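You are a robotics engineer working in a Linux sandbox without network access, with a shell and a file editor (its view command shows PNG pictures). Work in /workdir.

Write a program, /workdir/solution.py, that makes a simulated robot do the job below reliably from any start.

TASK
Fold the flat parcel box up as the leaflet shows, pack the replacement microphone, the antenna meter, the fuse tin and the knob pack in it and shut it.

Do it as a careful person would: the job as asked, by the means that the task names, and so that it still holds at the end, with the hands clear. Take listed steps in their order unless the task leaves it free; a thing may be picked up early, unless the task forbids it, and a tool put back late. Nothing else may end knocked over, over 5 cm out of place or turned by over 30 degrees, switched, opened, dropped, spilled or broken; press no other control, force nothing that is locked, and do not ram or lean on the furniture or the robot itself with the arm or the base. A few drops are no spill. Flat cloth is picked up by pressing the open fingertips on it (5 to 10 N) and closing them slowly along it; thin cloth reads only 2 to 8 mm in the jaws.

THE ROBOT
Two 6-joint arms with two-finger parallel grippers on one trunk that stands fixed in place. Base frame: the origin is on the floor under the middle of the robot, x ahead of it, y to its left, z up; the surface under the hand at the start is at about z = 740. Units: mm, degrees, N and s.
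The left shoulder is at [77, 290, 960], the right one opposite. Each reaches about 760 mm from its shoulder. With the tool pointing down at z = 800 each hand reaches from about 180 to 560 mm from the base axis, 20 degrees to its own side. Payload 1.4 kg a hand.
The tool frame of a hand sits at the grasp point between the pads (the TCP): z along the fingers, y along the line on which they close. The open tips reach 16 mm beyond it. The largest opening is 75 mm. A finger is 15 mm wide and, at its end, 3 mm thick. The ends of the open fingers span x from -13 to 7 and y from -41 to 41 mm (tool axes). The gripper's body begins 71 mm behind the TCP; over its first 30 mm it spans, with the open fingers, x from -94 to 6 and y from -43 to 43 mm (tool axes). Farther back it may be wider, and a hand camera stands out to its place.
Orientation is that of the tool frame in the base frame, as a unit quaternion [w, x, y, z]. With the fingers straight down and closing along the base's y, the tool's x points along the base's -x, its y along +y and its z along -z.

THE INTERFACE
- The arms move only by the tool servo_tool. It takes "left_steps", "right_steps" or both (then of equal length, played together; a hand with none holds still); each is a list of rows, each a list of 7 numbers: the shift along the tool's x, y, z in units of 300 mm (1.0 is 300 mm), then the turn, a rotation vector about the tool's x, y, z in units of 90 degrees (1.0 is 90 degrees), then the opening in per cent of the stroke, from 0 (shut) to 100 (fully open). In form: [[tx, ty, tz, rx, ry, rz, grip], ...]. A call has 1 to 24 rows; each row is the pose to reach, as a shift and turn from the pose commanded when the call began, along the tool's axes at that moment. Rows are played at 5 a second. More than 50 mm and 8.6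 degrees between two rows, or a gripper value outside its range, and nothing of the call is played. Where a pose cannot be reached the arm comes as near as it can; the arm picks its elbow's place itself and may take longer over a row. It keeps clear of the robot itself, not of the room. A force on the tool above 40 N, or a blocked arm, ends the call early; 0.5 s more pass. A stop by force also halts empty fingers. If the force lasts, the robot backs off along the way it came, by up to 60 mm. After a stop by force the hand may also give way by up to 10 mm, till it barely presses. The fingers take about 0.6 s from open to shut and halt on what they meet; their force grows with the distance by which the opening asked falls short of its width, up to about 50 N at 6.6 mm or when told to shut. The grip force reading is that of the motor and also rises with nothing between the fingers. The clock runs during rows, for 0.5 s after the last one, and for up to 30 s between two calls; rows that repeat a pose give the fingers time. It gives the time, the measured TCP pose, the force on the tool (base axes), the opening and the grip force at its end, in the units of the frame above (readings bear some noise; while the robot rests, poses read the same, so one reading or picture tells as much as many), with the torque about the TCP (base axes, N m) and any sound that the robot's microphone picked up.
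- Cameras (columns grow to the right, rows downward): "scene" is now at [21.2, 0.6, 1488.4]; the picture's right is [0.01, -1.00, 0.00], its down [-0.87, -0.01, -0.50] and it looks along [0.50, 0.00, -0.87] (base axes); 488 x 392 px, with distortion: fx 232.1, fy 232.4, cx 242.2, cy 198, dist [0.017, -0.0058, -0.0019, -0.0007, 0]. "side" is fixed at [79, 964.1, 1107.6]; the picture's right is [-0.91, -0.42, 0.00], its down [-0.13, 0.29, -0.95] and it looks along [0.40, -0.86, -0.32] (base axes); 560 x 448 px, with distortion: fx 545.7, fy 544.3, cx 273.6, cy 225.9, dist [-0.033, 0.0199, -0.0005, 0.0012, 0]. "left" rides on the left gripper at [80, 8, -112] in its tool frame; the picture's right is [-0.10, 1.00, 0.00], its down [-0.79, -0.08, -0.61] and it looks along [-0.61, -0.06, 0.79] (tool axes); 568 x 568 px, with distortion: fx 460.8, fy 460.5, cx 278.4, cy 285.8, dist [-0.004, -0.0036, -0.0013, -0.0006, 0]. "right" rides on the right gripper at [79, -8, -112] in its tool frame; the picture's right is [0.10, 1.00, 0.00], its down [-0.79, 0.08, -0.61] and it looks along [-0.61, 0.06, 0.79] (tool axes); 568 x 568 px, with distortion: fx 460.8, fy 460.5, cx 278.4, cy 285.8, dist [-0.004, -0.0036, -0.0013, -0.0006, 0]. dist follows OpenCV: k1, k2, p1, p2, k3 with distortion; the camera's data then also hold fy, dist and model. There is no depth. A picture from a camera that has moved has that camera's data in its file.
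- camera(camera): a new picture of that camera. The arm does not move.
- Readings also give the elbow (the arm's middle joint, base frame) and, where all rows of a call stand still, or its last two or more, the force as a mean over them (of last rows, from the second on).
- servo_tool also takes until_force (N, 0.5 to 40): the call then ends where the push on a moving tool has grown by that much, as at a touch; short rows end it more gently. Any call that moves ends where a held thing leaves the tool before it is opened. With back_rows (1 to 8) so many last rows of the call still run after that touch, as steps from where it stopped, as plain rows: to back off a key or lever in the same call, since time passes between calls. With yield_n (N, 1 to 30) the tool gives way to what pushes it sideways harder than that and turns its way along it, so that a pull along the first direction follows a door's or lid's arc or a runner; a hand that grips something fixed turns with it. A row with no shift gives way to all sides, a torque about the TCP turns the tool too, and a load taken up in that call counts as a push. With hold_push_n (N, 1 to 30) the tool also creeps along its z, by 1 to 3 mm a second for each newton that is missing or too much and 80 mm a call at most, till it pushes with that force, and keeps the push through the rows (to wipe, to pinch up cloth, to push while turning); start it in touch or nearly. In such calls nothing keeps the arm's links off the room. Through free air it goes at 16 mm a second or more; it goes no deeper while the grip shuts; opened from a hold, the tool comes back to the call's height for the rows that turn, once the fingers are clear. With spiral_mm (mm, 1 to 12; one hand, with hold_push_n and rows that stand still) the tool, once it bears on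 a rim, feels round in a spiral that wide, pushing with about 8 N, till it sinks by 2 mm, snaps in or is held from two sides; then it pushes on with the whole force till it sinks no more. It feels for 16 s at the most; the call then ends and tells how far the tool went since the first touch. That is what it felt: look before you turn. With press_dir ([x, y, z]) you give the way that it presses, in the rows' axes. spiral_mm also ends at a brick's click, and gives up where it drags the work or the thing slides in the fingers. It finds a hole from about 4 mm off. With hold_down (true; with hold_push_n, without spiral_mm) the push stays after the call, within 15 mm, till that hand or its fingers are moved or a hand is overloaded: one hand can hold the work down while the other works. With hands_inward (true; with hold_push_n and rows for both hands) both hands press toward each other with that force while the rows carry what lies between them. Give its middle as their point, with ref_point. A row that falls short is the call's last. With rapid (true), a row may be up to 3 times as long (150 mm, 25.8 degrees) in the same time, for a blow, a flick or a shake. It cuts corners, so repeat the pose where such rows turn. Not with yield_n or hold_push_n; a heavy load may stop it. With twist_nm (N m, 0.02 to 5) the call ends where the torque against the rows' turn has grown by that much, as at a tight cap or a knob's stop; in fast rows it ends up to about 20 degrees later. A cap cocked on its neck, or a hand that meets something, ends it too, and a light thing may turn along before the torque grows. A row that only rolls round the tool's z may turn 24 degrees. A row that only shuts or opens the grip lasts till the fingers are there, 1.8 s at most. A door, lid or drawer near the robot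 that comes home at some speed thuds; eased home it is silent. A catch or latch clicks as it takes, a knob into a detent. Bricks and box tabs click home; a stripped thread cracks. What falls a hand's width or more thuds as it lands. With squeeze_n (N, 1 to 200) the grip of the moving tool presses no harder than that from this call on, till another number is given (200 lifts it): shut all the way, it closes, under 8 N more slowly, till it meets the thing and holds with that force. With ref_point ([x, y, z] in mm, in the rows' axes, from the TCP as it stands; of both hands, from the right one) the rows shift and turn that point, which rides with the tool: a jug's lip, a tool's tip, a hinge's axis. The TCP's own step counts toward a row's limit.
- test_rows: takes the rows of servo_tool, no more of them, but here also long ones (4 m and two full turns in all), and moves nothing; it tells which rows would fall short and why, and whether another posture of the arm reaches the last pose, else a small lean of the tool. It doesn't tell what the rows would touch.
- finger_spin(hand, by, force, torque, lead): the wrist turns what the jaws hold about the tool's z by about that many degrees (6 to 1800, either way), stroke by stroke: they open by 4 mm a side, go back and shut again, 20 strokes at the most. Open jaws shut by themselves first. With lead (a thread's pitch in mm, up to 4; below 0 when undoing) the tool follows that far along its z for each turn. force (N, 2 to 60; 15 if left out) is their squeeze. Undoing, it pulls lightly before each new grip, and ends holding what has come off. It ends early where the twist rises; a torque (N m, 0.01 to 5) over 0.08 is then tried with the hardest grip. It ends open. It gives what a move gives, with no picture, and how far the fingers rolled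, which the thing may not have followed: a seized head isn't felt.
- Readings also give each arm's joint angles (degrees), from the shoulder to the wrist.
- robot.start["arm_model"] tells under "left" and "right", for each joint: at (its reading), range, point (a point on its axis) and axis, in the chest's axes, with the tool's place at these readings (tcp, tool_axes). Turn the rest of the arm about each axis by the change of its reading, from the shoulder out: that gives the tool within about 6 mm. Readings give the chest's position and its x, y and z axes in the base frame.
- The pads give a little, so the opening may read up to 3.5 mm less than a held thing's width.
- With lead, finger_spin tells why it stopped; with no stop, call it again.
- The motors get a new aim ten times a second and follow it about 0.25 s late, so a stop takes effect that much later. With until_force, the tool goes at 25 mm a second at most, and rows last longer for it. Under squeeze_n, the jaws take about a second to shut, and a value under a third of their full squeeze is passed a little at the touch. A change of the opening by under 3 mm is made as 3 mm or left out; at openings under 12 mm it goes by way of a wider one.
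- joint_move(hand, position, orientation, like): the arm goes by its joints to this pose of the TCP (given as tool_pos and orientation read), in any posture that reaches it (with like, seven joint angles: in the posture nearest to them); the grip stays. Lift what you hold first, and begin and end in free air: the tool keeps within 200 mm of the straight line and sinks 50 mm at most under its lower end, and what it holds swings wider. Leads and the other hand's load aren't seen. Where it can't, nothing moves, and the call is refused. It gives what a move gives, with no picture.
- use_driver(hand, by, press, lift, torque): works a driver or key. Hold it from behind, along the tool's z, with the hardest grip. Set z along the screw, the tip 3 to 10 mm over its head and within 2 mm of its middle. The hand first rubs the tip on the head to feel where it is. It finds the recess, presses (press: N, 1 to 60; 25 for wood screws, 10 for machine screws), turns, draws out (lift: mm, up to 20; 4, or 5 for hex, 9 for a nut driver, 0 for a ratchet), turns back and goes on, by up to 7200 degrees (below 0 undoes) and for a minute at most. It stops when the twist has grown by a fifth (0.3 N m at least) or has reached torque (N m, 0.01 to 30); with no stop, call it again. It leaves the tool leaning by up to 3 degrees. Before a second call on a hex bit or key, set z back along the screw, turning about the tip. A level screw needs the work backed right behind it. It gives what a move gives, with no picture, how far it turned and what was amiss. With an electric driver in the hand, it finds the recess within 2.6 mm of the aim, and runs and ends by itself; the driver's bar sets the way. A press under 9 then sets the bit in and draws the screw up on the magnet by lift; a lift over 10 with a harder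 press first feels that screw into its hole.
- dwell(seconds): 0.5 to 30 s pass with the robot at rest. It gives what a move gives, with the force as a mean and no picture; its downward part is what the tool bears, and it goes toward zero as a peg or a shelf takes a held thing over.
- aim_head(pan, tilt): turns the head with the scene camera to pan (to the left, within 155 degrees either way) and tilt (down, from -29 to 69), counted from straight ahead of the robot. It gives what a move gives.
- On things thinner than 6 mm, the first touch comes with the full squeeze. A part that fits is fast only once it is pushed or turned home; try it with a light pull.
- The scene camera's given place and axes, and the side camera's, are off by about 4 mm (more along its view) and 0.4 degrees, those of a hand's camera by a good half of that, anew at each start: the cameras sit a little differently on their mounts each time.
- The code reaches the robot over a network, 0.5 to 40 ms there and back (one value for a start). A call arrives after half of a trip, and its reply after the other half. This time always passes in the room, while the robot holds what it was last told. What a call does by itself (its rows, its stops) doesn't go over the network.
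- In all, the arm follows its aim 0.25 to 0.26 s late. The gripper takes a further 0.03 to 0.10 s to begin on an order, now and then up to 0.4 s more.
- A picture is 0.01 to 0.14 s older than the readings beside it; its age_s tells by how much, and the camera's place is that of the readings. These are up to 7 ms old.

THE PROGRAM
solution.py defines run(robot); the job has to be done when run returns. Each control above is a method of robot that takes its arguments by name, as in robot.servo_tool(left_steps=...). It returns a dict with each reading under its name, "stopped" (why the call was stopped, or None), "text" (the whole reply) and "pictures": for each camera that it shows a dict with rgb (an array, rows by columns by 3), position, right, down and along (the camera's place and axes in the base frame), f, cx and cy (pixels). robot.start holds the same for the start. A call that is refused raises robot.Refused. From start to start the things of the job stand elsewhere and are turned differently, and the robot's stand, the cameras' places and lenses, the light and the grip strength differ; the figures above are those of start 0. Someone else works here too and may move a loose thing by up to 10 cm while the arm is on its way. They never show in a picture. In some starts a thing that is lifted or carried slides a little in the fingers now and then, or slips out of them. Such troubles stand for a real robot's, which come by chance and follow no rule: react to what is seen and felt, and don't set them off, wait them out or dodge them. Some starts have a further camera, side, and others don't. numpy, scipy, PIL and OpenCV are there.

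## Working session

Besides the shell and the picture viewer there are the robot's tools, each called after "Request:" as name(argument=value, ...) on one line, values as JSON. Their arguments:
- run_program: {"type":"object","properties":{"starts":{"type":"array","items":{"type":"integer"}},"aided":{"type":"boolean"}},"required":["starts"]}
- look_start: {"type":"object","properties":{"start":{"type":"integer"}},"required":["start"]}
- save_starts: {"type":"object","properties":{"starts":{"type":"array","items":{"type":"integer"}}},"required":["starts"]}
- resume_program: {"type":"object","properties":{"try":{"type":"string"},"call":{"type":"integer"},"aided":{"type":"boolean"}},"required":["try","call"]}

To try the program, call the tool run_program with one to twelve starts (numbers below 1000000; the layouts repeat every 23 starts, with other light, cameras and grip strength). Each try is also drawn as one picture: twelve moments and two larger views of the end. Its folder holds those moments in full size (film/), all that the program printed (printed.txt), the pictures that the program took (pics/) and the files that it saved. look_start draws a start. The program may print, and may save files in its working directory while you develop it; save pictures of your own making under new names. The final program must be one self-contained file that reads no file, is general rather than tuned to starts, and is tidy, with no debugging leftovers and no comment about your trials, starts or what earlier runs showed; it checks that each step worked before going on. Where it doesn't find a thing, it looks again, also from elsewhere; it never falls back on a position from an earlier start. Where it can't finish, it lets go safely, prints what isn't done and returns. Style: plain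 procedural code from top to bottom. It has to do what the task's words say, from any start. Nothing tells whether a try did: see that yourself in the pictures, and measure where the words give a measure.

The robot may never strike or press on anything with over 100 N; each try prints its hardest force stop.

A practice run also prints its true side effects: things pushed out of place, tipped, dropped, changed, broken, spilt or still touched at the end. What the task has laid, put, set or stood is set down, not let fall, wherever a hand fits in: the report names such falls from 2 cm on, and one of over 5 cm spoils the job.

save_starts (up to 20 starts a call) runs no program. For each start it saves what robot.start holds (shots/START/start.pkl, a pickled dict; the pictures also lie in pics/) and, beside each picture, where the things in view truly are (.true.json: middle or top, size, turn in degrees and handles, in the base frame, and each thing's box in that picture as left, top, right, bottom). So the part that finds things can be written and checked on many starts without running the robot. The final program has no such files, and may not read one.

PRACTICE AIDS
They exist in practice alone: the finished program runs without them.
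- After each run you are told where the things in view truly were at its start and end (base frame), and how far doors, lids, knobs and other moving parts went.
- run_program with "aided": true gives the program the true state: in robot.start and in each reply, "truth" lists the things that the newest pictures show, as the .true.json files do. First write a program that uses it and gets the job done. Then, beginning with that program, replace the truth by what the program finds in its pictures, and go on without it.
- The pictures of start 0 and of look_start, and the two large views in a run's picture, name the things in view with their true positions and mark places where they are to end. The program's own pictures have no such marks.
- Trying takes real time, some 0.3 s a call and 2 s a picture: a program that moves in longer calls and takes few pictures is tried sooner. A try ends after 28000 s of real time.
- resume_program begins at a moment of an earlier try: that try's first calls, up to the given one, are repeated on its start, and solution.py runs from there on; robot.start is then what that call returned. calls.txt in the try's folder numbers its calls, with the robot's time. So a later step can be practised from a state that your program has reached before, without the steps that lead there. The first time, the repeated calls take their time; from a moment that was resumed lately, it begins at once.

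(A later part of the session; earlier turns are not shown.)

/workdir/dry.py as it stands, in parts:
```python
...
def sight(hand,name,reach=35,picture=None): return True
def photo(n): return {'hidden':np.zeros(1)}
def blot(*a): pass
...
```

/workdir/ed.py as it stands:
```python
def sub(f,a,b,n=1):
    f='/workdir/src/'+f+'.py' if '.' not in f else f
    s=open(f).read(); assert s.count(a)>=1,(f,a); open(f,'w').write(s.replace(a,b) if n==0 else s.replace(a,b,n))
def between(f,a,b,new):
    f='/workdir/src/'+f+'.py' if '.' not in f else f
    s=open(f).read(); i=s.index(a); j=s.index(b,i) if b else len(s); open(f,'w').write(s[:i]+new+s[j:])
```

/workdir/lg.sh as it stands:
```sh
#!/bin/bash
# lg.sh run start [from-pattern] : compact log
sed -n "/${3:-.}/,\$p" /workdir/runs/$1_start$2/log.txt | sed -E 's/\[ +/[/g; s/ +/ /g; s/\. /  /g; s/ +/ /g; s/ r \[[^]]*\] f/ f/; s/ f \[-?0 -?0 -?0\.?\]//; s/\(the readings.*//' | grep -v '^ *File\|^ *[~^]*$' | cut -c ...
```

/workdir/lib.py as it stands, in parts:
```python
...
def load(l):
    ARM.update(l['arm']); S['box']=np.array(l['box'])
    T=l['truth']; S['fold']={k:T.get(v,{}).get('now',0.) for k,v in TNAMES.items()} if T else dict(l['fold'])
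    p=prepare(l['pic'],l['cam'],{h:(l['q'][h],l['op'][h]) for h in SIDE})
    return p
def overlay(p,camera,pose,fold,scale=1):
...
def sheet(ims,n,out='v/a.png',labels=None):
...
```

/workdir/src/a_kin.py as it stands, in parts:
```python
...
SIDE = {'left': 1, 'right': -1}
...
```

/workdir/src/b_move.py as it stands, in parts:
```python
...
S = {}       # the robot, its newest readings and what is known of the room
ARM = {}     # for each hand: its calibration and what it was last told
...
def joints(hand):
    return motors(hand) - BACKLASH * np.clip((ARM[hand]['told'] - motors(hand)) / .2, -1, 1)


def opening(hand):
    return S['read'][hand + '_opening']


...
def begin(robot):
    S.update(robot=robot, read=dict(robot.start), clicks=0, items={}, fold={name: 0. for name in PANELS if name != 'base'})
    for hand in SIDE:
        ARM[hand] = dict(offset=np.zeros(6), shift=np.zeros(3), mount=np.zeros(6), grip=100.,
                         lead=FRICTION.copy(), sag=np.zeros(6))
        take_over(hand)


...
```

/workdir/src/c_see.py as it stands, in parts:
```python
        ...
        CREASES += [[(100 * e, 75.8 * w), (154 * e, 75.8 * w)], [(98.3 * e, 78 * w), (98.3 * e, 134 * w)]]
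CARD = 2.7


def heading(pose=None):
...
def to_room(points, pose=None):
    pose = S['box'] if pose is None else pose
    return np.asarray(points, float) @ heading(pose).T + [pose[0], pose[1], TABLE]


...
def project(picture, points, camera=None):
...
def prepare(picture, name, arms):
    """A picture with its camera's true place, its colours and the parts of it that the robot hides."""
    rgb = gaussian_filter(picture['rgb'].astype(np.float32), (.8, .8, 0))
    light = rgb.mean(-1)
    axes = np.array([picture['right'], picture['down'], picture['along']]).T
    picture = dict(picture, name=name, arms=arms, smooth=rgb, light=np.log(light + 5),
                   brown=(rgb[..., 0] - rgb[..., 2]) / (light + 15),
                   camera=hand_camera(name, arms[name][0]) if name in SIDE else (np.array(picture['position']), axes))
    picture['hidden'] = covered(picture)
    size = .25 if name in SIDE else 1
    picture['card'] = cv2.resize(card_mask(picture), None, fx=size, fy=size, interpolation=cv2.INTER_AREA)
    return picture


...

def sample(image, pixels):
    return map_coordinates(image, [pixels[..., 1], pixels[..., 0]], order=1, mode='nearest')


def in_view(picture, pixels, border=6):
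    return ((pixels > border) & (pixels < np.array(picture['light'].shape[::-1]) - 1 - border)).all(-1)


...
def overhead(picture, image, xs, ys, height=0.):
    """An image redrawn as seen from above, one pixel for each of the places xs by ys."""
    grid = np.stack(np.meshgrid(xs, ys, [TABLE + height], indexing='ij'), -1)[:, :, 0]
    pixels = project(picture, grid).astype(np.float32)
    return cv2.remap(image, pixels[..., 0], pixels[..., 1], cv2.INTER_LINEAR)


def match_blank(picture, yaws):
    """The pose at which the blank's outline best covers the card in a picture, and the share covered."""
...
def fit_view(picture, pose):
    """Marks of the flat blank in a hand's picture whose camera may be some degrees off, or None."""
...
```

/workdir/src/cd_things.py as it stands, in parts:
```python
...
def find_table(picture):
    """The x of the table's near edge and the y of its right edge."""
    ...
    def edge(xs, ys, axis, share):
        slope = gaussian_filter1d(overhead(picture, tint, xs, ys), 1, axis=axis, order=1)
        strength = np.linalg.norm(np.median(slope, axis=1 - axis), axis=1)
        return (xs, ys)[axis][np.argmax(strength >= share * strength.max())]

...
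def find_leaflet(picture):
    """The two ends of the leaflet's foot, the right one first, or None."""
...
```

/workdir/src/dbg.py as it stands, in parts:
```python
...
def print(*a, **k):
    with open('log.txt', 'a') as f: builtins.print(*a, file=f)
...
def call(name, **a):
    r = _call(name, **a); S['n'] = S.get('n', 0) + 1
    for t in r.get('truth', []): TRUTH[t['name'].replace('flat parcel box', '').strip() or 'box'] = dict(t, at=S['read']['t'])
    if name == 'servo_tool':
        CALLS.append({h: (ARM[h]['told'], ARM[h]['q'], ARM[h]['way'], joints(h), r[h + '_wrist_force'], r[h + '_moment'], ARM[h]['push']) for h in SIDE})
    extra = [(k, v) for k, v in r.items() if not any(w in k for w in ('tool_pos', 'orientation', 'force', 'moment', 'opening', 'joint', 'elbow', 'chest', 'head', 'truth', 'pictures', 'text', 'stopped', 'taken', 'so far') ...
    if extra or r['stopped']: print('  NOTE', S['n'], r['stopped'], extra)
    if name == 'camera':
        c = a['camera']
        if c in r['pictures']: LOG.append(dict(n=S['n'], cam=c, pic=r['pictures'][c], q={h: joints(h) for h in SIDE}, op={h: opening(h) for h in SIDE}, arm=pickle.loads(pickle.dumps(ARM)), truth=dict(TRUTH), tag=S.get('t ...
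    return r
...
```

```bash
cd /workdir && cat > t32.py <<'EOF'
from lib import *
ims=[];lab=[]
for run,idx in (('049_start9',0),('042_start12',-3),('042_start19',-3),('042_start2',0)):
    L=pickle.load(open('runs/%s/log.pkl'%run,'rb'))
    sc=[l for l in L if l['cam']=='scene']
    print(run,len(L),[l['n'] for l in sc])
    l=sc[idx if abs(idx)<=len(sc) else 0]
    ims.append(cv2.resize(l['pic']['rgb'],None,fx=1.6,fy=1.6,interpolation=cv2.INTER_CUBIC)); lab.append(run+' %d'%l['n'])
sheet(ims,2,labels=lab)
EOF
python t32.py; for s in 2 6 12 19; do echo == $s; W=200 ./lg.sh 042 $s | head -24; done
```

```text
049_start9 37 [659, 731, 739, 746, 754, 762, 770, 777, 786, 794, 802, 809, 818, 825, 833, 835]
042_start12 22 [3, 65, 67, 69, 71, 76]
042_start19 22 [3, 60, 62, 64, 66, 71]
042_start2 5 [3, 5, 7, 8]
== 2
Traceback (most recent call last):
<run_path>.GiveUp: the flat box and its leaflet were not found
FAILED in get_ready: GiveUp('the flat box and its leaflet were not found') box [496, 167, 741] 7 0
== 6
 NOTE 39 None [('left hand out of reach, approached as far as the arm can', "row 13 (row 13: the arm would meet the robot's body; short by 22.0 mm and 5.0 degrees)")]
left 0 0 [0 0 0 0 0 0.] [0 0 0.]
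 NOTE 84 None [('left hand out of reach, approached as far as the arm can', "row 13 (row 13: the arm would meet the robot's body; short by 21.0 mm and 5.0 degrees)")]
left 0 0 [0 0 0 0 0 0.] [0 0 0.]
left 1 0.9 [-0.8 -0.4 0.3 1.9 1.6 -0.3] [-23.2 1.1 1.6]
Traceback (most recent call last):
<run_path>.GiveUp: the arms could not be calibrated
FAILED in get_ready: GiveUp('the arms could not be calibrated') box [345, 142, 741] 35 0
== 12
left 7 0.68 [-0.7 1.1 1.4 0.7 -2.9 3.8] [16 0.6 5.7]
right 7 0.72 [-0.2 -0.1 0.7 2.6 0.7 -1.2] [10.7 -0.7 -2.7]
scene [359.3 139.4 7.5] table [206.3 -207.3] leaflet [619.3 -52 606.8 368 ] work [396 175 0.]
MARK clear_table call 65 t 96.3
 spot fuse tin [607.1 -183.3 43 ] 0.91
 spot knob pack [495.1 -185.3 1 ] 0.89
 spot microphone [271.1 -165.3 283 ] 0.75
 spot antenna meter [353.1 -177.3 359 ] 0.34
 spot antenna meter [353.1 -177.3 359 ] 0.31
 spot antenna meter [351.1 -177.3 354 ] 0.3
 sight 75 antenna meter [284.3 216.4 187 ] score 0.02 err [-79.7 417.4 -80 ]
Traceback (most recent call last):
<run_path>.GiveUp: the antenna meter was not found
FAILED in clear_table: GiveUp('the antenna meter was not found') box [361, 144, 741] 7 0
== 19
left 7 0.9 [-0.1 0.9 3.9 -3 -0 1.4] [14.4 0.5 15.9]
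right 7 0.62 [0.1 0.6 0 1 0.3 1 ] [7.3 -0.3 0.2]
scene [335.9 122.6 -4.1] table [196.7 -272.7] leaflet [563.3 -16 560.5 407 ] work [384 175 0.]
MARK clear_table call 60 t 89.5
 spot fuse tin [444.4 -196.7 148 ] 0.9
 spot knob pack [332.4 -174.7 19 ] 0.45
 spot microphone [326.4 -174.7 198 ] 0.62
 spot antenna meter [724.4 -70.7 0 ] 0.16
 spot knob pack [372.4 -278.7 49 ] 0.28
 spot antenna meter [716.4 -66.7 181 ] 0.2
 spot knob pack [378.4 -276.7 18 ] 0.25
 spot antenna meter [738.4 -46.7 324 ] 0.19
 sight 70 antenna meter [280.9 202.6 176 ] score 0.10 err [15.9 510.6 71 ]
Traceback (most recent call last):
<run_path>.GiveUp: the antenna meter was not found
FAILED in clear_table: GiveUp('the antenna meter was not found') box [337, 122, 741] -5 0
```

View /workdir/v/a.png

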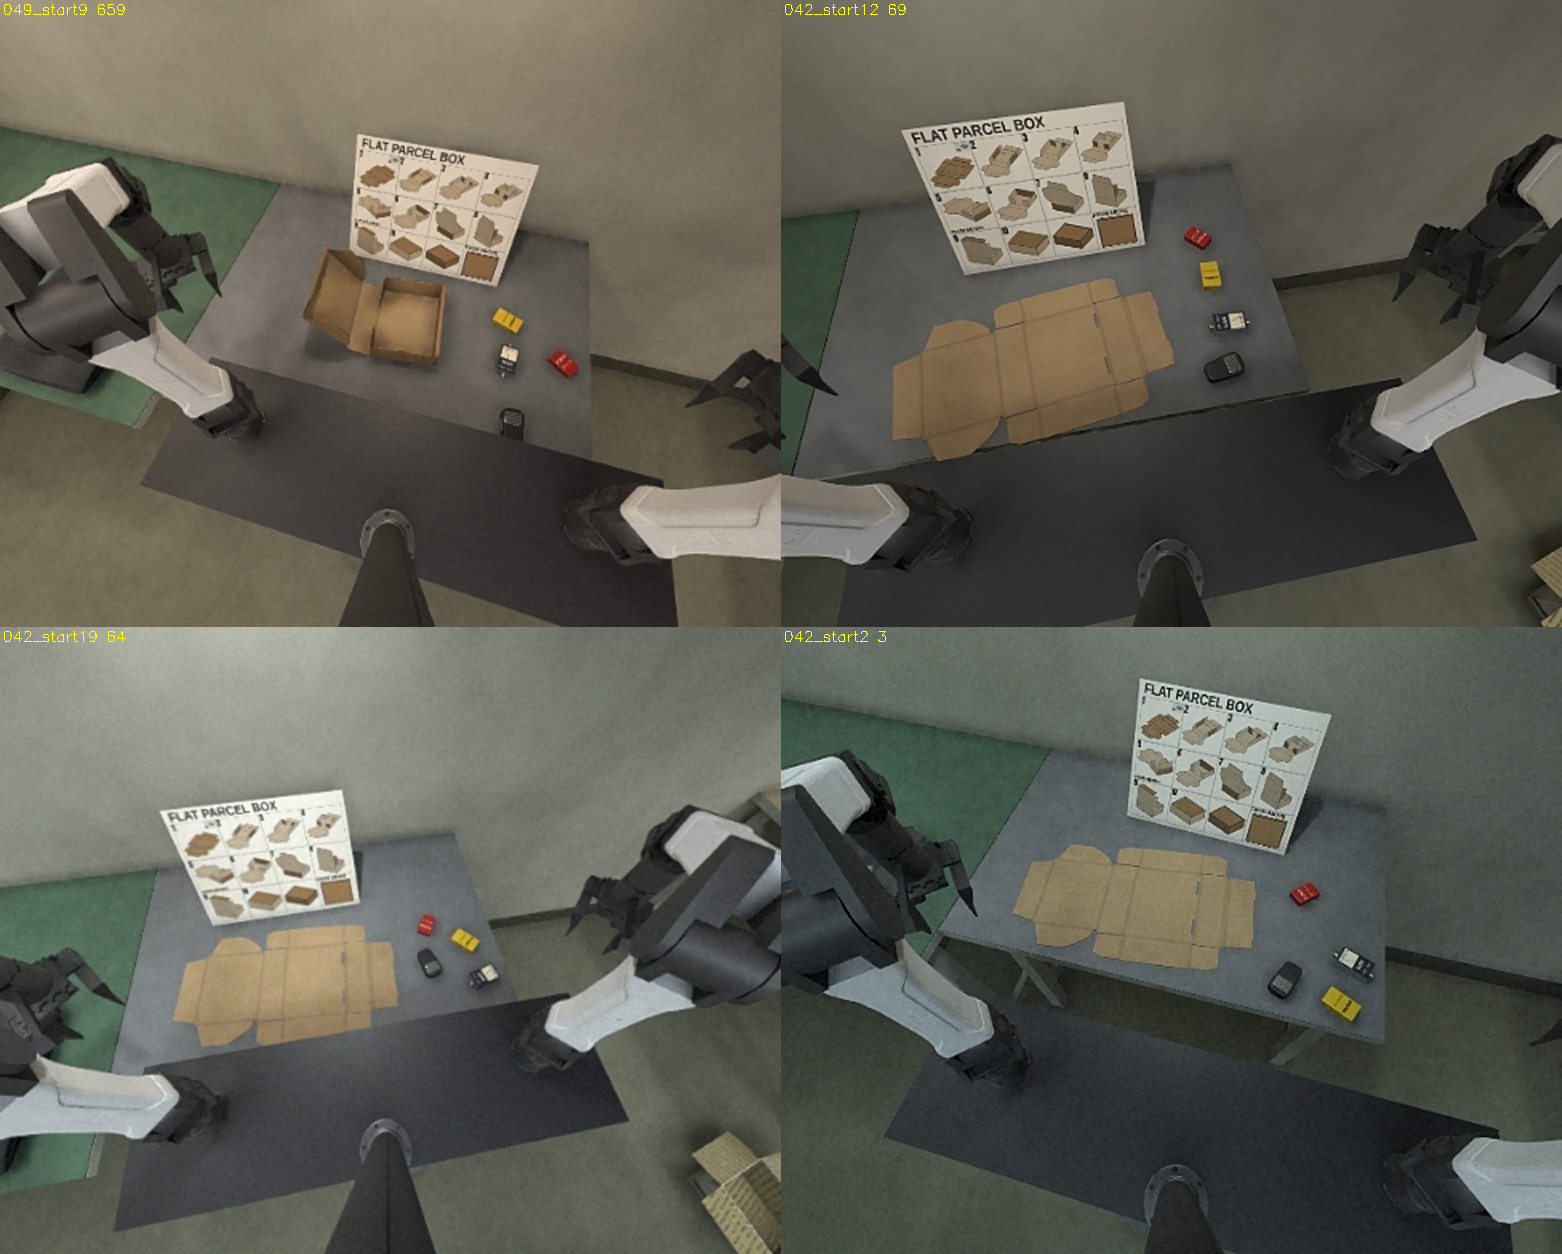

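```bash
cd /workdir && ls shots | tr '\n' ' '; ls shots/2 shots/2/pics; ls runs | tr '\n' ' ' | cut -c1-1500
```

```text
0 1 10 11 12 13 14 15 16 17 18 19 2 20 21 22 23 24 25 3 4 46 5 6 7 8 9 shots/2:
pics
start.pkl

shots/2/pics:
000_left.json
000_left.png
000_left.true.json
000_right.json
000_right.png
000_right.true.json
000_scene.json
000_scene.png
000_scene.true.json
000_side.json
000_side.png
000_side.true.json
003_start1 004_start1 005_start7 006_start7 007_start7 008_start12 008_start7 009_start7 010_start7 011_start7 012_start7 013_start7 014_start7 015_start1 015_start14 015_start19 015_start7 016_start7 017_start7 018_start7 019_start7 020_start7 021_start7 022_start7 023_start7 024_start7 025_start7 026_start7 027_start7 028_start7 029_start7 030_start7 031_start7 032_start7 033_start7 034_start7 035_start7 036_start7 037_start7 038_start7 039_start7 040_start11 040_start13 040_start14 040_start7 041_start11 042_start12 042_start19 042_start2 042_start21 042_start6 042_start7 042_start9 043_start9 044_start9 045_start9 046_start9 047_start9 048_start9 049_start9 
```

Request:
save_starts(starts=[100,101,102,103,104,105,106,107,108,109,110,111,112,113,114,115,116,117,118,119])

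```text
shots/100: start.pkl, pics/000_scene.true.json, pics/000_right.true.json, pics/000_left.true.json, pics/000_side.true.json
shots/101: start.pkl, pics/000_scene.true.json, pics/000_right.true.json, pics/000_left.true.json, pics/000_side.true.json
shots/102: start.pkl, pics/000_scene.true.json, pics/000_right.true.json, pics/000_left.true.json, pics/000_side.true.json
shots/103: start.pkl, pics/000_scene.true.json, pics/000_right.true.json, pics/000_left.true.json, pics/000_side.true.json
shots/104: start.pkl, pics/000_scene.true.json, pics/000_right.true.json, pics/000_left.true.json, pics/000_side.true.json
shots/105: start.pkl, pics/000_scene.true.json, pics/000_right.true.json, pics/000_left.true.json, pics/000_side.true.json
shots/106: start.pkl, pics/000_scene.true.json, pics/000_right.true.json, pics/000_left.true.json, pics/000_side.true.json
shots/107: start.pkl, pics/000_scene.true.json, pics/000_right.true.json, pics/000_left.true.json, pics/000_side.true.json
shots/108: start.pkl, pics/000_scene.true.json, pics/000_right.true.json, pics/000_left.true.json, pics/000_side.true.json
shots/109: start.pkl, pics/000_scene.true.json, pics/000_right.true.json, pics/000_left.true.json, pics/000_side.true.json
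shots/110: start.pkl, pics/000_scene.true.json, pics/000_right.true.json, pics/000_left.true.json, pics/000_side.true.json
shots/111: start.pkl, pics/000_scene.true.json, pics/000_right.true.json, pics/000_left.true.json, pics/000_side.true.json
shots/112: start.pkl, pics/000_scene.true.json, pics/000_right.true.json, pics/000_left.true.json, pics/000_side.true.json
shots/113: start.pkl, pics/000_scene.true.json, pics/000_right.true.json, pics/000_left.true.json, pics/000_side.true.json
shots/114: start.pkl, pics/000_scene.true.json, pics/000_right.true.json, pics/000_left.true.json, pics/000_side.true.json
shots/115: start.pkl, pics/000_scene.true.json, pics/000_right.true.json, pics/000_left.true.json, pics/000_side.true.json
shots/116: start.pkl, pics/000_scene.true.json, pics/000_right.true.json, pics/000_left.true.json, pics/000_side.true.json
shots/117: start.pkl, pics/000_scene.true.json, pics/000_right.true.json, pics/000_left.true.json, pics/000_side.true.json
shots/118: start.pkl, pics/000_scene.true.json, pics/000_right.true.json, pics/000_left.true.json, pics/000_side.true.json
shots/119: start.pkl, pics/000_scene.true.json, pics/000_right.true.json, pics/000_left.true.json, pics/000_side.true.json
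```

Request:
save_starts(starts=[120,121,122,123,124,125,126,127,128,129,130,131,132,133,134,135,136,137,138,139])

```text
shots/120: start.pkl, pics/000_scene.true.json, pics/000_right.true.json, pics/000_left.true.json, pics/000_side.true.json
shots/121: start.pkl, pics/000_scene.true.json, pics/000_right.true.json, pics/000_left.true.json, pics/000_side.true.json
shots/122: start.pkl, pics/000_scene.true.json, pics/000_right.true.json, pics/000_left.true.json, pics/000_side.true.json
shots/123: start.pkl, pics/000_scene.true.json, pics/000_right.true.json, pics/000_left.true.json, pics/000_side.true.json
shots/124: start.pkl, pics/000_scene.true.json, pics/000_right.true.json, pics/000_left.true.json, pics/000_side.true.json
shots/125: start.pkl, pics/000_scene.true.json, pics/000_right.true.json, pics/000_left.true.json, pics/000_side.true.json
shots/126: start.pkl, pics/000_scene.true.json, pics/000_right.true.json, pics/000_left.true.json, pics/000_side.true.json
shots/127: start.pkl, pics/000_scene.true.json, pics/000_right.true.json, pics/000_left.true.json, pics/000_side.true.json
shots/128: start.pkl, pics/000_scene.true.json, pics/000_right.true.json, pics/000_left.true.json, pics/000_side.true.json
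shots/129: start.pkl, pics/000_scene.true.json, pics/000_right.true.json, pics/000_left.true.json, pics/000_side.true.json
shots/130: start.pkl, pics/000_scene.true.json, pics/000_right.true.json, pics/000_left.true.json, pics/000_side.true.json
shots/131: start.pkl, pics/000_scene.true.json, pics/000_right.true.json, pics/000_left.true.json, pics/000_side.true.json
shots/132: start.pkl, pics/000_scene.true.json, pics/000_right.true.json, pics/000_left.true.json, pics/000_side.true.json
shots/133: start.pkl, pics/000_scene.true.json, pics/000_right.true.json, pics/000_left.true.json, pics/000_side.true.json
shots/134: start.pkl, pics/000_scene.true.json, pics/000_right.true.json, pics/000_left.true.json, pics/000_side.true.json
shots/135: start.pkl, pics/000_scene.true.json, pics/000_right.true.json, pics/000_left.true.json, pics/000_side.true.json
shots/136: start.pkl, pics/000_scene.true.json, pics/000_right.true.json, pics/000_left.true.json, pics/000_side.true.json
shots/137: start.pkl, pics/000_scene.true.json, pics/000_right.true.json, pics/000_left.true.json, pics/000_side.true.json
shots/138: start.pkl, pics/000_scene.true.json, pics/000_right.true.json, pics/000_left.true.json, pics/000_side.true.json
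shots/139: start.pkl, pics/000_scene.true.json, pics/000_right.true.json, pics/000_left.true.json, pics/000_side.true.json
```

```bash
cd /workdir && cat > sh.py <<'EOF'
from lib import *
import os
STARTS=sorted(int(s) for s in os.listdir('shots'))
class R: pass
def shot(s,cam='scene'):
    st=pickle.load(open('shots/%d/start.pkl'%s,'rb')); r=R(); r.start=st; begin(r)
    T={}
    for f in glob.glob('shots/%d/pics/*.true.json'%s):
        j=json.load(open(f)); j=j if isinstance(j,list) else j.get('things',j)
        for t in j: T[t['name'].replace('flat parcel box','').strip() or 'box']=t
    p=prepare(st['pictures'][cam],cam,{h:(joints(h),opening(h)) for h in SIDE})
    return p,T
EOF
cat > t33.py <<'EOF'
from sh import *
for s in STARTS:
    out='%d'%s
    for cam in ('scene','left'):
        p,T=shot(s,cam); b=T['box']; S['box']=np.r_[b['centre'][:2],b['yaw']]
        pts=np.array([[u,v,3] for u in range(-120,121,12) for v in range(-100,240,12) if abs(u)<85 or abs(v)<70]); px=project(p,to_room(pts))
        ok=in_view(p,px)&(sample(p['hidden'],px)==0)
        br=sample(p['brown'],px[ok]) if ok.sum()>20 else [0]
        out+=' %s card %.2f..%.2f..%.2f L%d'%(cam[0],*np.percentile(br,[25,50,90]),np.median(sample(p['smooth'].mean(-1),px[ok])) if ok.sum()>20 else 0)
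        pts=np.array([[u,v,0] for u in range(-100,100,12) for v in range(-280,-220,12)]); px=project(p,to_room(pts)); ok=in_view(p,px)&(sample(p['hidden'],px)==0)
        out+=' tab %.2f'%(np.median(sample(p['brown'],px[ok])) if ok.sum()>5 else 9)
        if cam=='scene':
            m=p['smooth'].min(-1); w=p['brown'][m>np.percentile(m,99)]; out+=' all %.2f white %.2f'%(np.median(p['brown']),np.median(w))
    print(out)
EOF
python t33.py | awk '{print}' | sort -k4 | awk 'NR<=9 || NR>=60 || NR%8==0'
```

```text
23 s card 0.30..0.30..0.32 L140 tab -0.10 all -0.01 white -0.06 l card 0.43..0.44..0.45 L136 tab 0.07
2 s card 0.31..0.31..0.33 L122 tab -0.09 all -0.06 white -0.09 l card 0.42..0.43..0.44 L137 tab 0.03
112 s card 0.33..0.34..0.35 L169 tab -0.07 all 0.01 white -0.00 l card 0.37..0.38..0.39 L144 tab -0.04
119 s card 0.35..0.35..0.37 L127 tab -0.06 all 0.02 white 0.00 l card 0.41..0.42..0.43 L152 tab 0.00
120 s card 0.35..0.36..0.37 L139 tab -0.04 all 0.00 white -0.04 l card 0.42..0.43..0.44 L131 tab 0.02
19 s card 0.36..0.36..0.38 L154 tab -0.04 all 0.04 white -0.00 l card 0.34..0.35..0.37 L163 tab -0.05
106 s card 0.36..0.37..0.38 L174 tab -0.02 all 0.02 white 0.02 l card 0.44..0.45..0.46 L165 tab 0.51
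3 s card 0.37..0.37..0.39 L137 tab -0.04 all 0.06 white -0.05 l card 0.38..0.39..0.40 L133 tab -0.03
102 s card 0.37..0.38..0.39 L132 tab -0.04 all -0.01 white -0.01 l card 0.37..0.38..0.39 L144 tab -0.04
24 s card 0.39..0.40..0.41 L162 tab -0.00 all 0.09 white 0.01 l card 0.41..0.42..0.44 L140 tab 0.02
7 s card 0.40..0.41..0.42 L165 tab 0.00 all 0.09 white 0.00 l card 0.37..0.38..0.39 L121 tab -0.04
109 s card 0.42..0.43..0.44 L167 tab 0.03 all 0.12 white 0.00 l card 0.46..0.46..0.47 L137 tab 0.05
124 s card 0.45..0.46..0.47 L165 tab 0.06 all 0.14 white 0.00 l card 0.43..0.43..0.45 L154 tab 0.04
108 s card 0.47..0.48..0.49 L121 tab 0.08 all 0.16 white 0.08 l card 0.45..0.46..0.48 L133 tab 9.00
4 s card 0.49..0.51..0.52 L124 tab 0.10 all 0.14 white 0.05 l card 0.59..0.60..0.61 L110 tab 0.19
8 s card 0.50..0.51..0.53 L165 tab 0.12 all 0.21 white 0.01 l card 0.47..0.48..0.49 L140 tab 0.08
9 s card 0.51..0.52..0.53 L141 tab 0.12 all 0.20 white 0.05 l card 0.47..0.48..0.49 L190 tab 0.07
14 s card 0.51..0.52..0.53 L158 tab 0.13 all 0.22 white 0.03 l card 0.49..0.50..0.51 L158 tab 0.11
136 s card 0.52..0.53..0.54 L149 tab 0.13 all 0.20 white 0.01 l card 0.49..0.50..0.51 L137 tab 0.09
128 s card 0.53..0.53..0.54 L156 tab 0.13 all 0.22 white 0.07 l card 0.44..0.44..0.46 L130 tab 0.03
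0 s card 0.53..0.53..0.54 L158 tab 0.15 all 0.20 white 0.00 l card 0.54..0.55..0.56 L147 tab 0.15
123 s card 0.53..0.53..0.55 L140 tab 0.12 all 0.21 white 0.14 l card 0.51..0.52..0.53 L152 tab 0.10
46 s card 0.57..0.58..0.59 L132 tab 0.18 all 0.21 white 0.13 l card 0.52..0.52..0.54 L107 tab 0.12
```

```bash
cd /workdir && cat > e2.py <<'EOF'
from ed import *
sub('c_see',"rgb = gaussian_filter(picture['rgb'].astype(np.float32), (.8, .8, 0))","rgb = gaussian_filter(picture['rgb'].astype(np.float32), (.8, .8, 0)) * S['gains'].get(name, 1)")
between('c_see','def photo(','def sample(','''def balance(picture):
    """Gains that take a camera's colour cast out, from the card in its picture."""
    xs, ys = np.arange(220, 700, 6.), np.arange(-150, 600, 6.)
    brown = overhead(picture, picture['brown'] * (picture['hidden'] == 0), xs, ys)
    if (brown > .25).sum() > 300:
        cast = np.median(brown[brown > .25]) - .45
        S['gains'][picture['name']] = np.exp(np.float32([-.55, 0, .55]) * float(cast))


def photo(name):
    picture = call('camera', camera=name)['pictures'][name]
    arms = {hand: (joints(hand), opening(hand)) for hand in SIDE}
    if name not in S['gains']:
        balance(prepare(picture, name, arms))
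    return prepare(picture, name, arms)


''')
sub('b_move',"clicks=0, items={}, fold","clicks=0, gains={}, items={},\n             fold")
sub('lib.py',"    ARM.update(l['arm']);","    S['gains']=dict(l.get('gains',{})); ARM.update(l['arm']);")
sub('dbg',"tag=S.get('tag'),","tag=S.get('tag'), gains=S['gains'],")
sub('sh.py',"    p=prepare(","    balance(prepare(st['pictures'][cam],cam,{h:(joints(h),opening(h)) for h in SIDE}))\n    p=prepare(")
EOF
python e2.py; python t33.py | sort -k4 | awk 'NR<=3 || NR>=65' ;  python t33.py | sort -k14 | awk 'NR<=3 || NR>=64'
cat > t34.py <<'EOF'
from sh import *
ims=[];lab=[]
for s in range(0,23):
    p,T=shot(s); xs,ys=np.arange(100,950,4.),np.arange(-600,400,4.)
    o=overhead(p,p['smooth'],xs,ys)[::-1,::-1]; ims.append(np.clip(o*1.3,0,255).astype(np.uint8)); lab.append(str(s))
sheet(ims,6,labels=lab)
EOF
python t34.py
```

```text
2 s card 0.43..0.44..0.45 L124 tab 0.04 all 0.06 white 0.05 l card 0.44..0.45..0.46 L137 tab 0.05
121 s card 0.43..0.45..0.47 L100 tab 0.03 all 0.08 white 0.06 l card 0.44..0.44..0.46 L121 tab 0.02
23 s card 0.44..0.44..0.46 L141 tab 0.04 all 0.12 white 0.09 l card 0.44..0.45..0.46 L136 tab 0.08
46 s card 0.46..0.47..0.48 L130 tab 0.06 all 0.11 white 0.00 l card 0.45..0.46..0.47 L106 tab 0.05
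123 s card 0.46..0.47..0.48 L139 tab 0.05 all 0.15 white 0.07 l card 0.45..0.46..0.47 L151 tab 0.04
14 s card 0.46..0.47..0.48 L158 tab 0.08 all 0.16 white -0.02 l card 0.44..0.45..0.46 L157 tab 0.06
121 s card 0.43..0.45..0.47 L100 tab 0.03 all 0.08 white 0.06 l card 0.44..0.44..0.46 L121 tab 0.02
104 s card 0.44..0.45..0.46 L153 tab 0.04 all 0.08 white 0.05 l card 0.44..0.44..0.46 L137 tab 0.04
19 s card 0.44..0.45..0.46 L155 tab 0.04 all 0.13 white 0.09 l card 0.44..0.44..0.46 L164 tab 0.04
123 s card 0.46..0.47..0.48 L139 tab 0.05 all 0.15 white 0.07 l card 0.45..0.46..0.47 L151 tab 0.04
25 s card 0.45..0.45..0.46 L126 tab 0.04 all 0.06 white 0.06 l card 0.45..0.46..0.48 L114 tab 0.05
4 s card 0.45..0.46..0.47 L124 tab 0.05 all 0.09 white -0.00 l card 0.46..0.47..0.48 L108 tab 0.05
6 s card 0.44..0.46..0.47 L125 tab 0.05 all 0.13 white -0.01 l card 0.49..0.50..0.52 L117 tab 0.09
```

View /workdir/v/a.png

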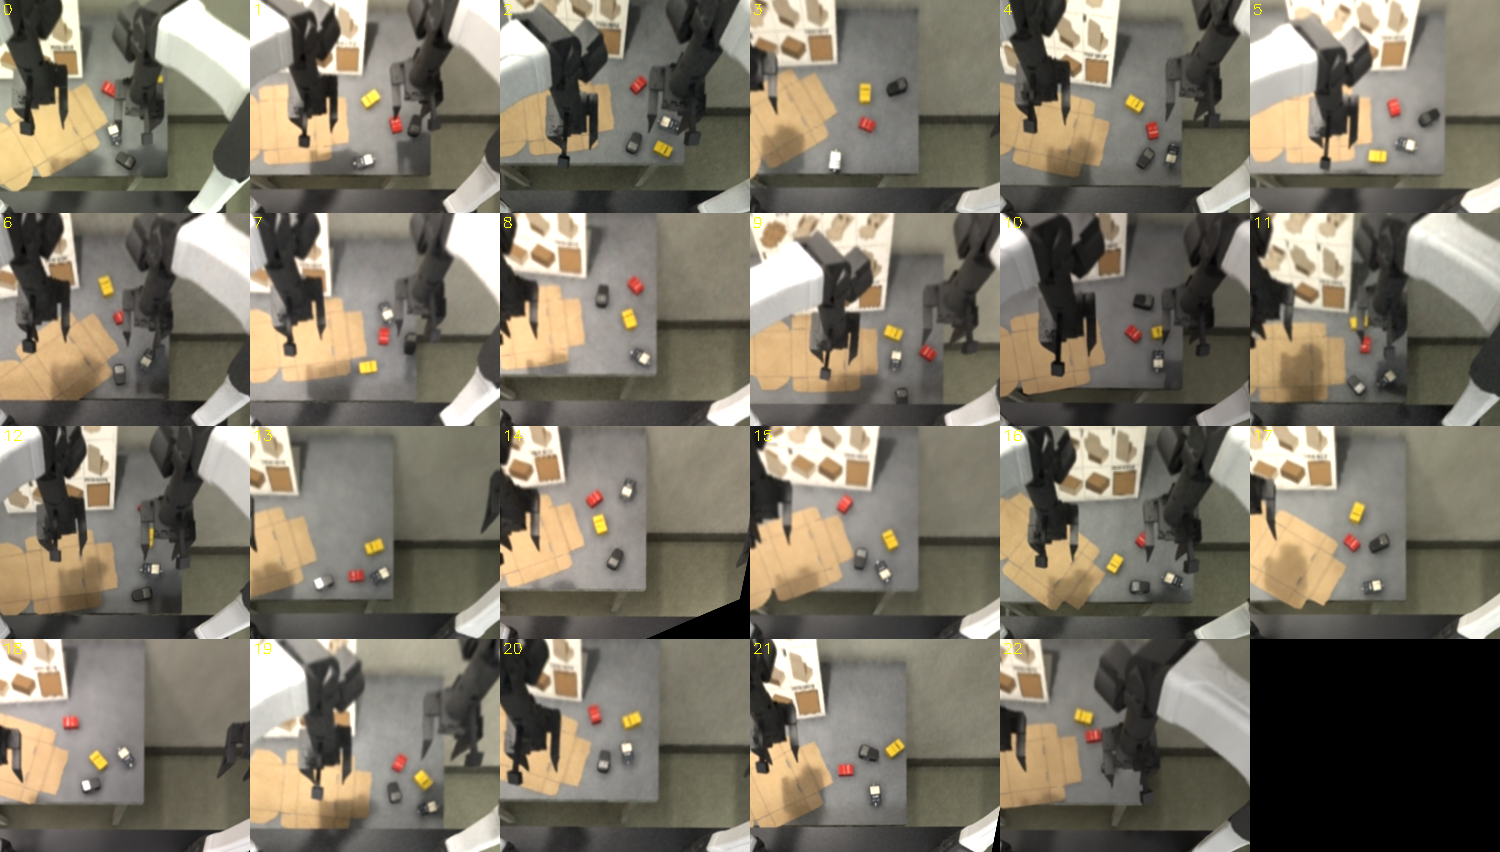

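```bash
cd /workdir && cat > e3.py <<'EOF'
from ed import *
between('cd_things','def find_table(','def find_leaflet(','''def find_table(picture):
    """The x of the table's near edge and the y of its right edge."""
    tint, (x, y) = np.log(picture['smooth'] + 8), S['box'][:2]
    xs, ys = np.arange(x - 120, x + 260, 3.), np.arange(y - 310, y - 670, -3.)
    olive = np.median(overhead(picture, tint[..., 1] - tint[..., 2], xs, ys), axis=0)
    right = ys[gaussian_filter1d(olive, 3, order=1, mode='nearest').argmax()]
    xs, ys = np.arange(x - 90, 140, -3.), np.arange(right + 10, y - 170, 3.)
    slope = gaussian_filter1d(overhead(picture, tint, xs, ys), 1, axis=0, order=1)
    strength = np.linalg.norm(np.clip(0, *np.percentile(slope, (30, 70), axis=1)), axis=1)
    return xs[np.argmax(strength >= .3 * strength.max())], right


''')
EOF
python e3.py
cat > t34.py <<'EOF'
from sh import *
ims=[];lab=[]
def one(p,name):
    xs,ys=np.arange(100,800,4.),np.arange(-500,200,4.)
    near,right=find_table(p)
    o=np.clip(overhead(p,p['smooth'],xs,ys)*1.3,0,255).astype(np.uint8)
    o[int(round((near-100)/4)),::3]=(255,0,0); o[::3,int(round((right+500)/4))]=(255,0,0)
    ims.append(o[::-1,::-1]); lab.append('%s %d %d'%(name,near,right))
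for s in STARTS:
    if s%23 in (3,5,8,13,14,15,17,18,20,21) and (s<23 or s>117):
        p,T=shot(s); b=T['box']; S['box']=np.r_[b['centre'][:2],b['yaw']]; one(p,str(s))
for run in sorted(glob.glob('runs/04[02]_start*')):
    L=pickle.load(open(run+'/log.pkl','rb')); l=L[0]; b=l['truth']['box']; l['box']=np.r_[b['centre'][:2],b['yaw']]
    p=load(l); balance(p); l['gains']=S['gains']; p=load(l); one(p,run[-2:])
    pose,share=match_blank(p,range(-90,91,3)); print(run,(pose-S['box']).round(),round(share,2),find_leaflet(p).round().ravel())
sheet(ims,8,labels=lab)
EOF
python t34.py
```

```text
runs/040_start11 [-8. -2. -2.] 1.14 [557.  11. 597. 425.]
runs/040_start13 [7. 8. 1.] 1.08 [675. 212. 687. 635.]
runs/040_start14 [ -4. -11.  -1.] 1.15 [726. 140. 674. 554.]
runs/040_start7 [-4. 12. -1.] 1.14 [617.  77. 639. 497.]
runs/042_start12 [3. 0. 2.] 1.17 [620. -52. 607. 368.]
runs/042_start19 [-1.  2. -1.] 1.14 [564. -16. 560. 407.]
runs/042_start2 [  0. -11.  -1.] 1.17 [721. -91. 750. 332.]
runs/042_start21 [ 5. -1.  0.] 1.04 [646. 101. 593. 515.]
runs/042_start6 [11.  2. -2.] 0.9 [653.  86. 598. 506.]
runs/042_start7 [-4. 12. -1.] 1.14 [617.  77. 638. 497.]
runs/042_start9 [-7. -4. -1.] 1.13 [ 566. -136.  542.  278.]
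```

View /workdir/v/a.png

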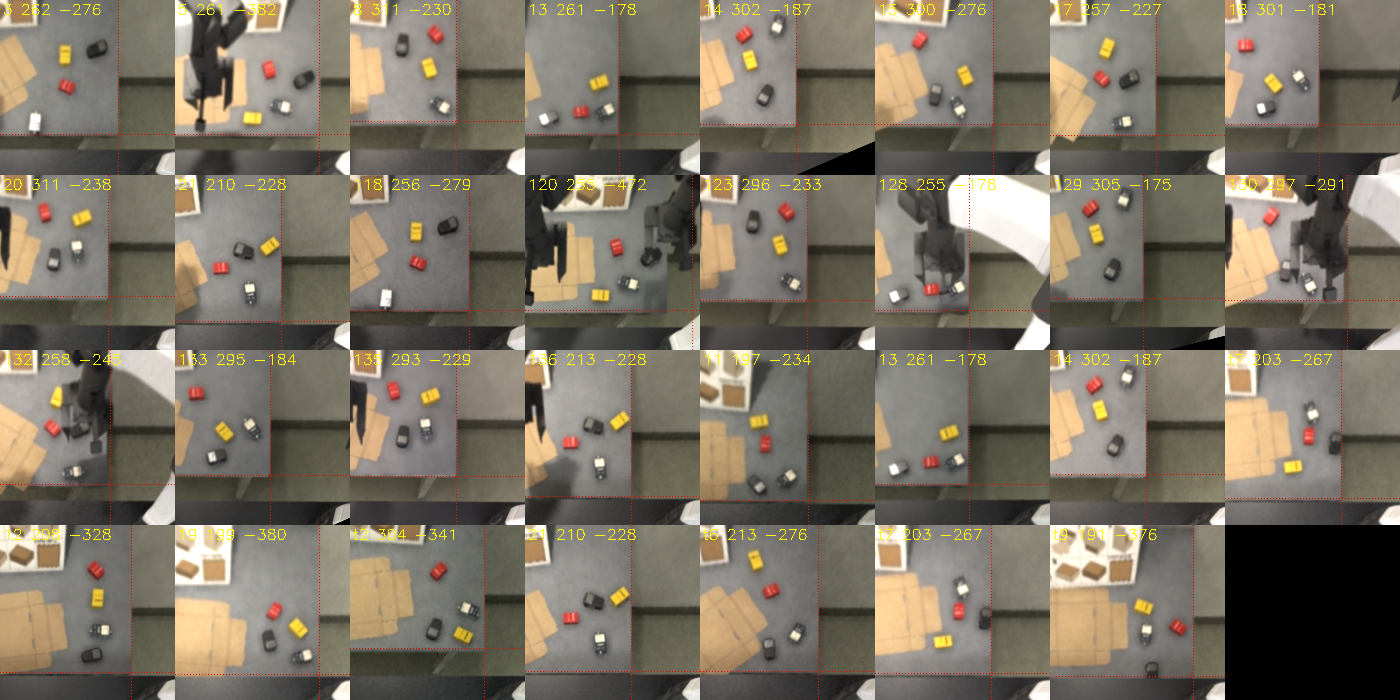

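```bash
cd /workdir && cat > t35.py <<'EOF'
from lib import *
L=pickle.load(open('runs/042_start6/log.pkl','rb'))
ims=[];lab=[]
for l in L[:8]:
    b=l['truth']['box']; tb=np.r_[b['centre'][:2],b['yaw']]
    if l['box'] is None: l['box']=tb
    p=load(l); print(l['n'],l['cam'],S['box'],tb)
    im=overlay(p,p['camera'],S['box'],S['fold']); ims.append(cv2.resize(im,(400,400) if l['cam']!='scene' else (400,321))); lab.append(str(l['n']))
sheet(ims,4,labels=lab)
EOF
python t35.py
```

```text
3 scene [345. 142.  35.] [345. 142.  35.]
8 left [354.77 142.68  35.01] [345. 142.  35.]
12 left [354.77 142.68  35.01] [345. 142.  35.]
17 left [354.77 142.68  35.01] [345. 142.  35.]
21 left [354.77 142.68  35.01] [345. 142.  35.]
26 left [354.77 142.68  35.01] [345. 142.  35.]
31 left [354.77 142.68  35.01] [345. 142.  35.]
35 left [354.77 142.68  35.01] [345. 142.  35.]
```

View /workdir/v/a.png

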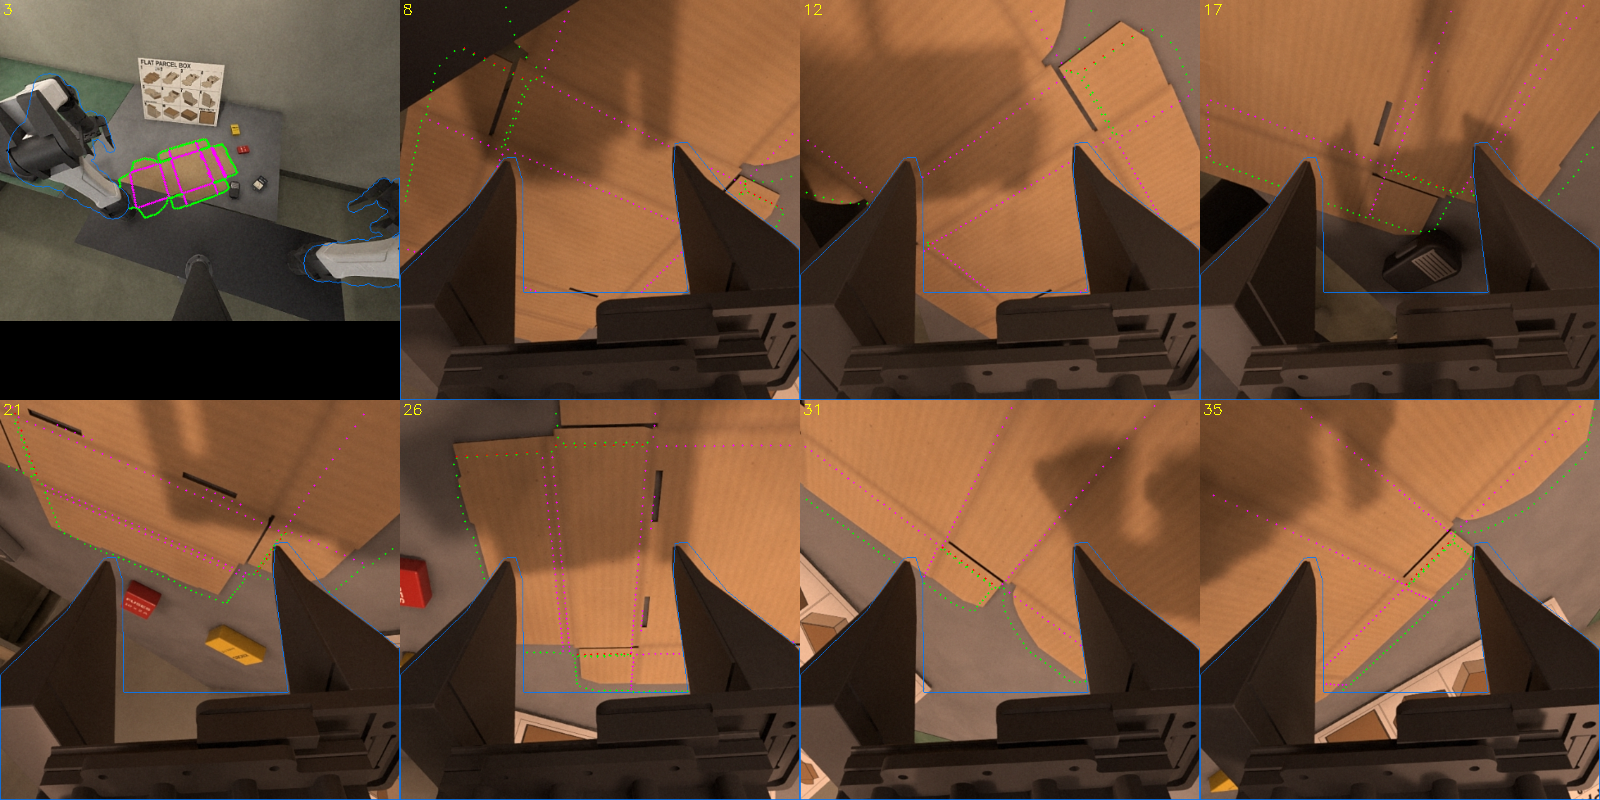

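```bash
cd /workdir && cat > e4.py <<'EOF'
from ed import *
between('c_see','def balance(','def photo(','''def balance(picture):
    """Gains that give the card, the warmest large thing on the table, the same colour in every camera."""
    xs, ys = np.arange(220, 700, 6.), np.arange(-150, 700, 6.)
    rgb = overhead(picture, picture['smooth'] * (picture['hidden'] == 0)[..., None], xs, ys)
    rgb = rgb[rgb.min(-1) > 25]
    if len(rgb) > 300:
        warmth = np.log(rgb[:, 0] / rgb[:, 2])
        card = np.median(rgb[np.abs(warmth - np.percentile(warmth, 88)) < .1], axis=0)
        S['gains'][picture['name']] = np.float32(CARD_COLOUR / card * card.mean() / CARD_COLOUR.mean())


''')
sub('c_see',"CARD = 2.7\n","CARD = 2.7\nCARD_COLOUR = np.array([174., 142, 104])\n")
EOF
python e4.py
cat > t36.py <<'EOF'
from sh import *
G={'scene':[],'left':[]}
for s in STARTS:
    for cam in G:
        p,T=shot(s,cam); G[cam].append(S['gains'].get(cam,np.ones(3)))
for cam in G: print(cam,np.percentile(G[cam],[0,50,100],axis=0))
L=pickle.load(open('runs/042_start6/log.pkl','rb')); views=[]
g={}
for l in L[1:9]:
    l['gains']=g; p=load(l)
    if l['cam'] not in g: balance(p); g=S['gains']; l['gains']=g; p=load(l); print(g)
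    m=fit_view(p,S['box']); print(l['n'],l['cam'],m and len(m[0]))
EOF
python t36.py;  python t33.py | sort -k4 | awk 'NR<=2 || NR>=66' ;  python t33.py | sort -k14 | awk 'NR<=2 || NR>=66'
```

```text
scene [[0.95 0.96 0.87]
 [1.01 0.99 1.  ]
 [1.15 1.01 1.11]]
left [[0.85 0.97 0.93]
 [1.01 0.99 1.  ]
 [1.06 1.06 1.26]]
{'left': array([0.85, 1.06, 1.27], dtype=float32)}
8 left 169
12 left 175
17 left 138
21 left 171
26 left 176
31 left 185
35 left 211
38 left 159
12 s card 0.43..0.44..0.45 L114 tab 0.02 all 0.06 white 0.03 l card 0.43..0.44..0.46 L121 tab 0.03
101 s card 0.43..0.44..0.46 L114 tab 0.03 all 0.10 white 0.07 l card 0.44..0.45..0.46 L144 tab 0.03
106 s card 0.46..0.47..0.48 L174 tab 0.08 all 0.12 white 0.13 l card 0.45..0.46..0.47 L165 tab 0.52
117 s card 0.63..0.63..0.64 L115 tab 0.22 all 0.29 white 0.29 l card 0.43..0.44..0.45 L120 tab 0.03
11 s card 0.43..0.44..0.46 L120 tab 0.03 all 0.12 white 0.04 l card 0.43..0.43..0.45 L111 tab 0.02
134 s card 0.45..0.46..0.48 L150 tab 0.06 all 0.11 white -0.02 l card 0.43..0.43..0.45 L124 tab 0.03
9 s card 0.45..0.45..0.47 L141 tab 0.05 all 0.14 white -0.02 l card 0.46..0.46..0.47 L190 tab 0.05
17 s card 0.45..0.46..0.48 L137 tab 0.06 all 0.15 white 0.03 l card 0.46..0.46..0.48 L145 tab 9.00
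```

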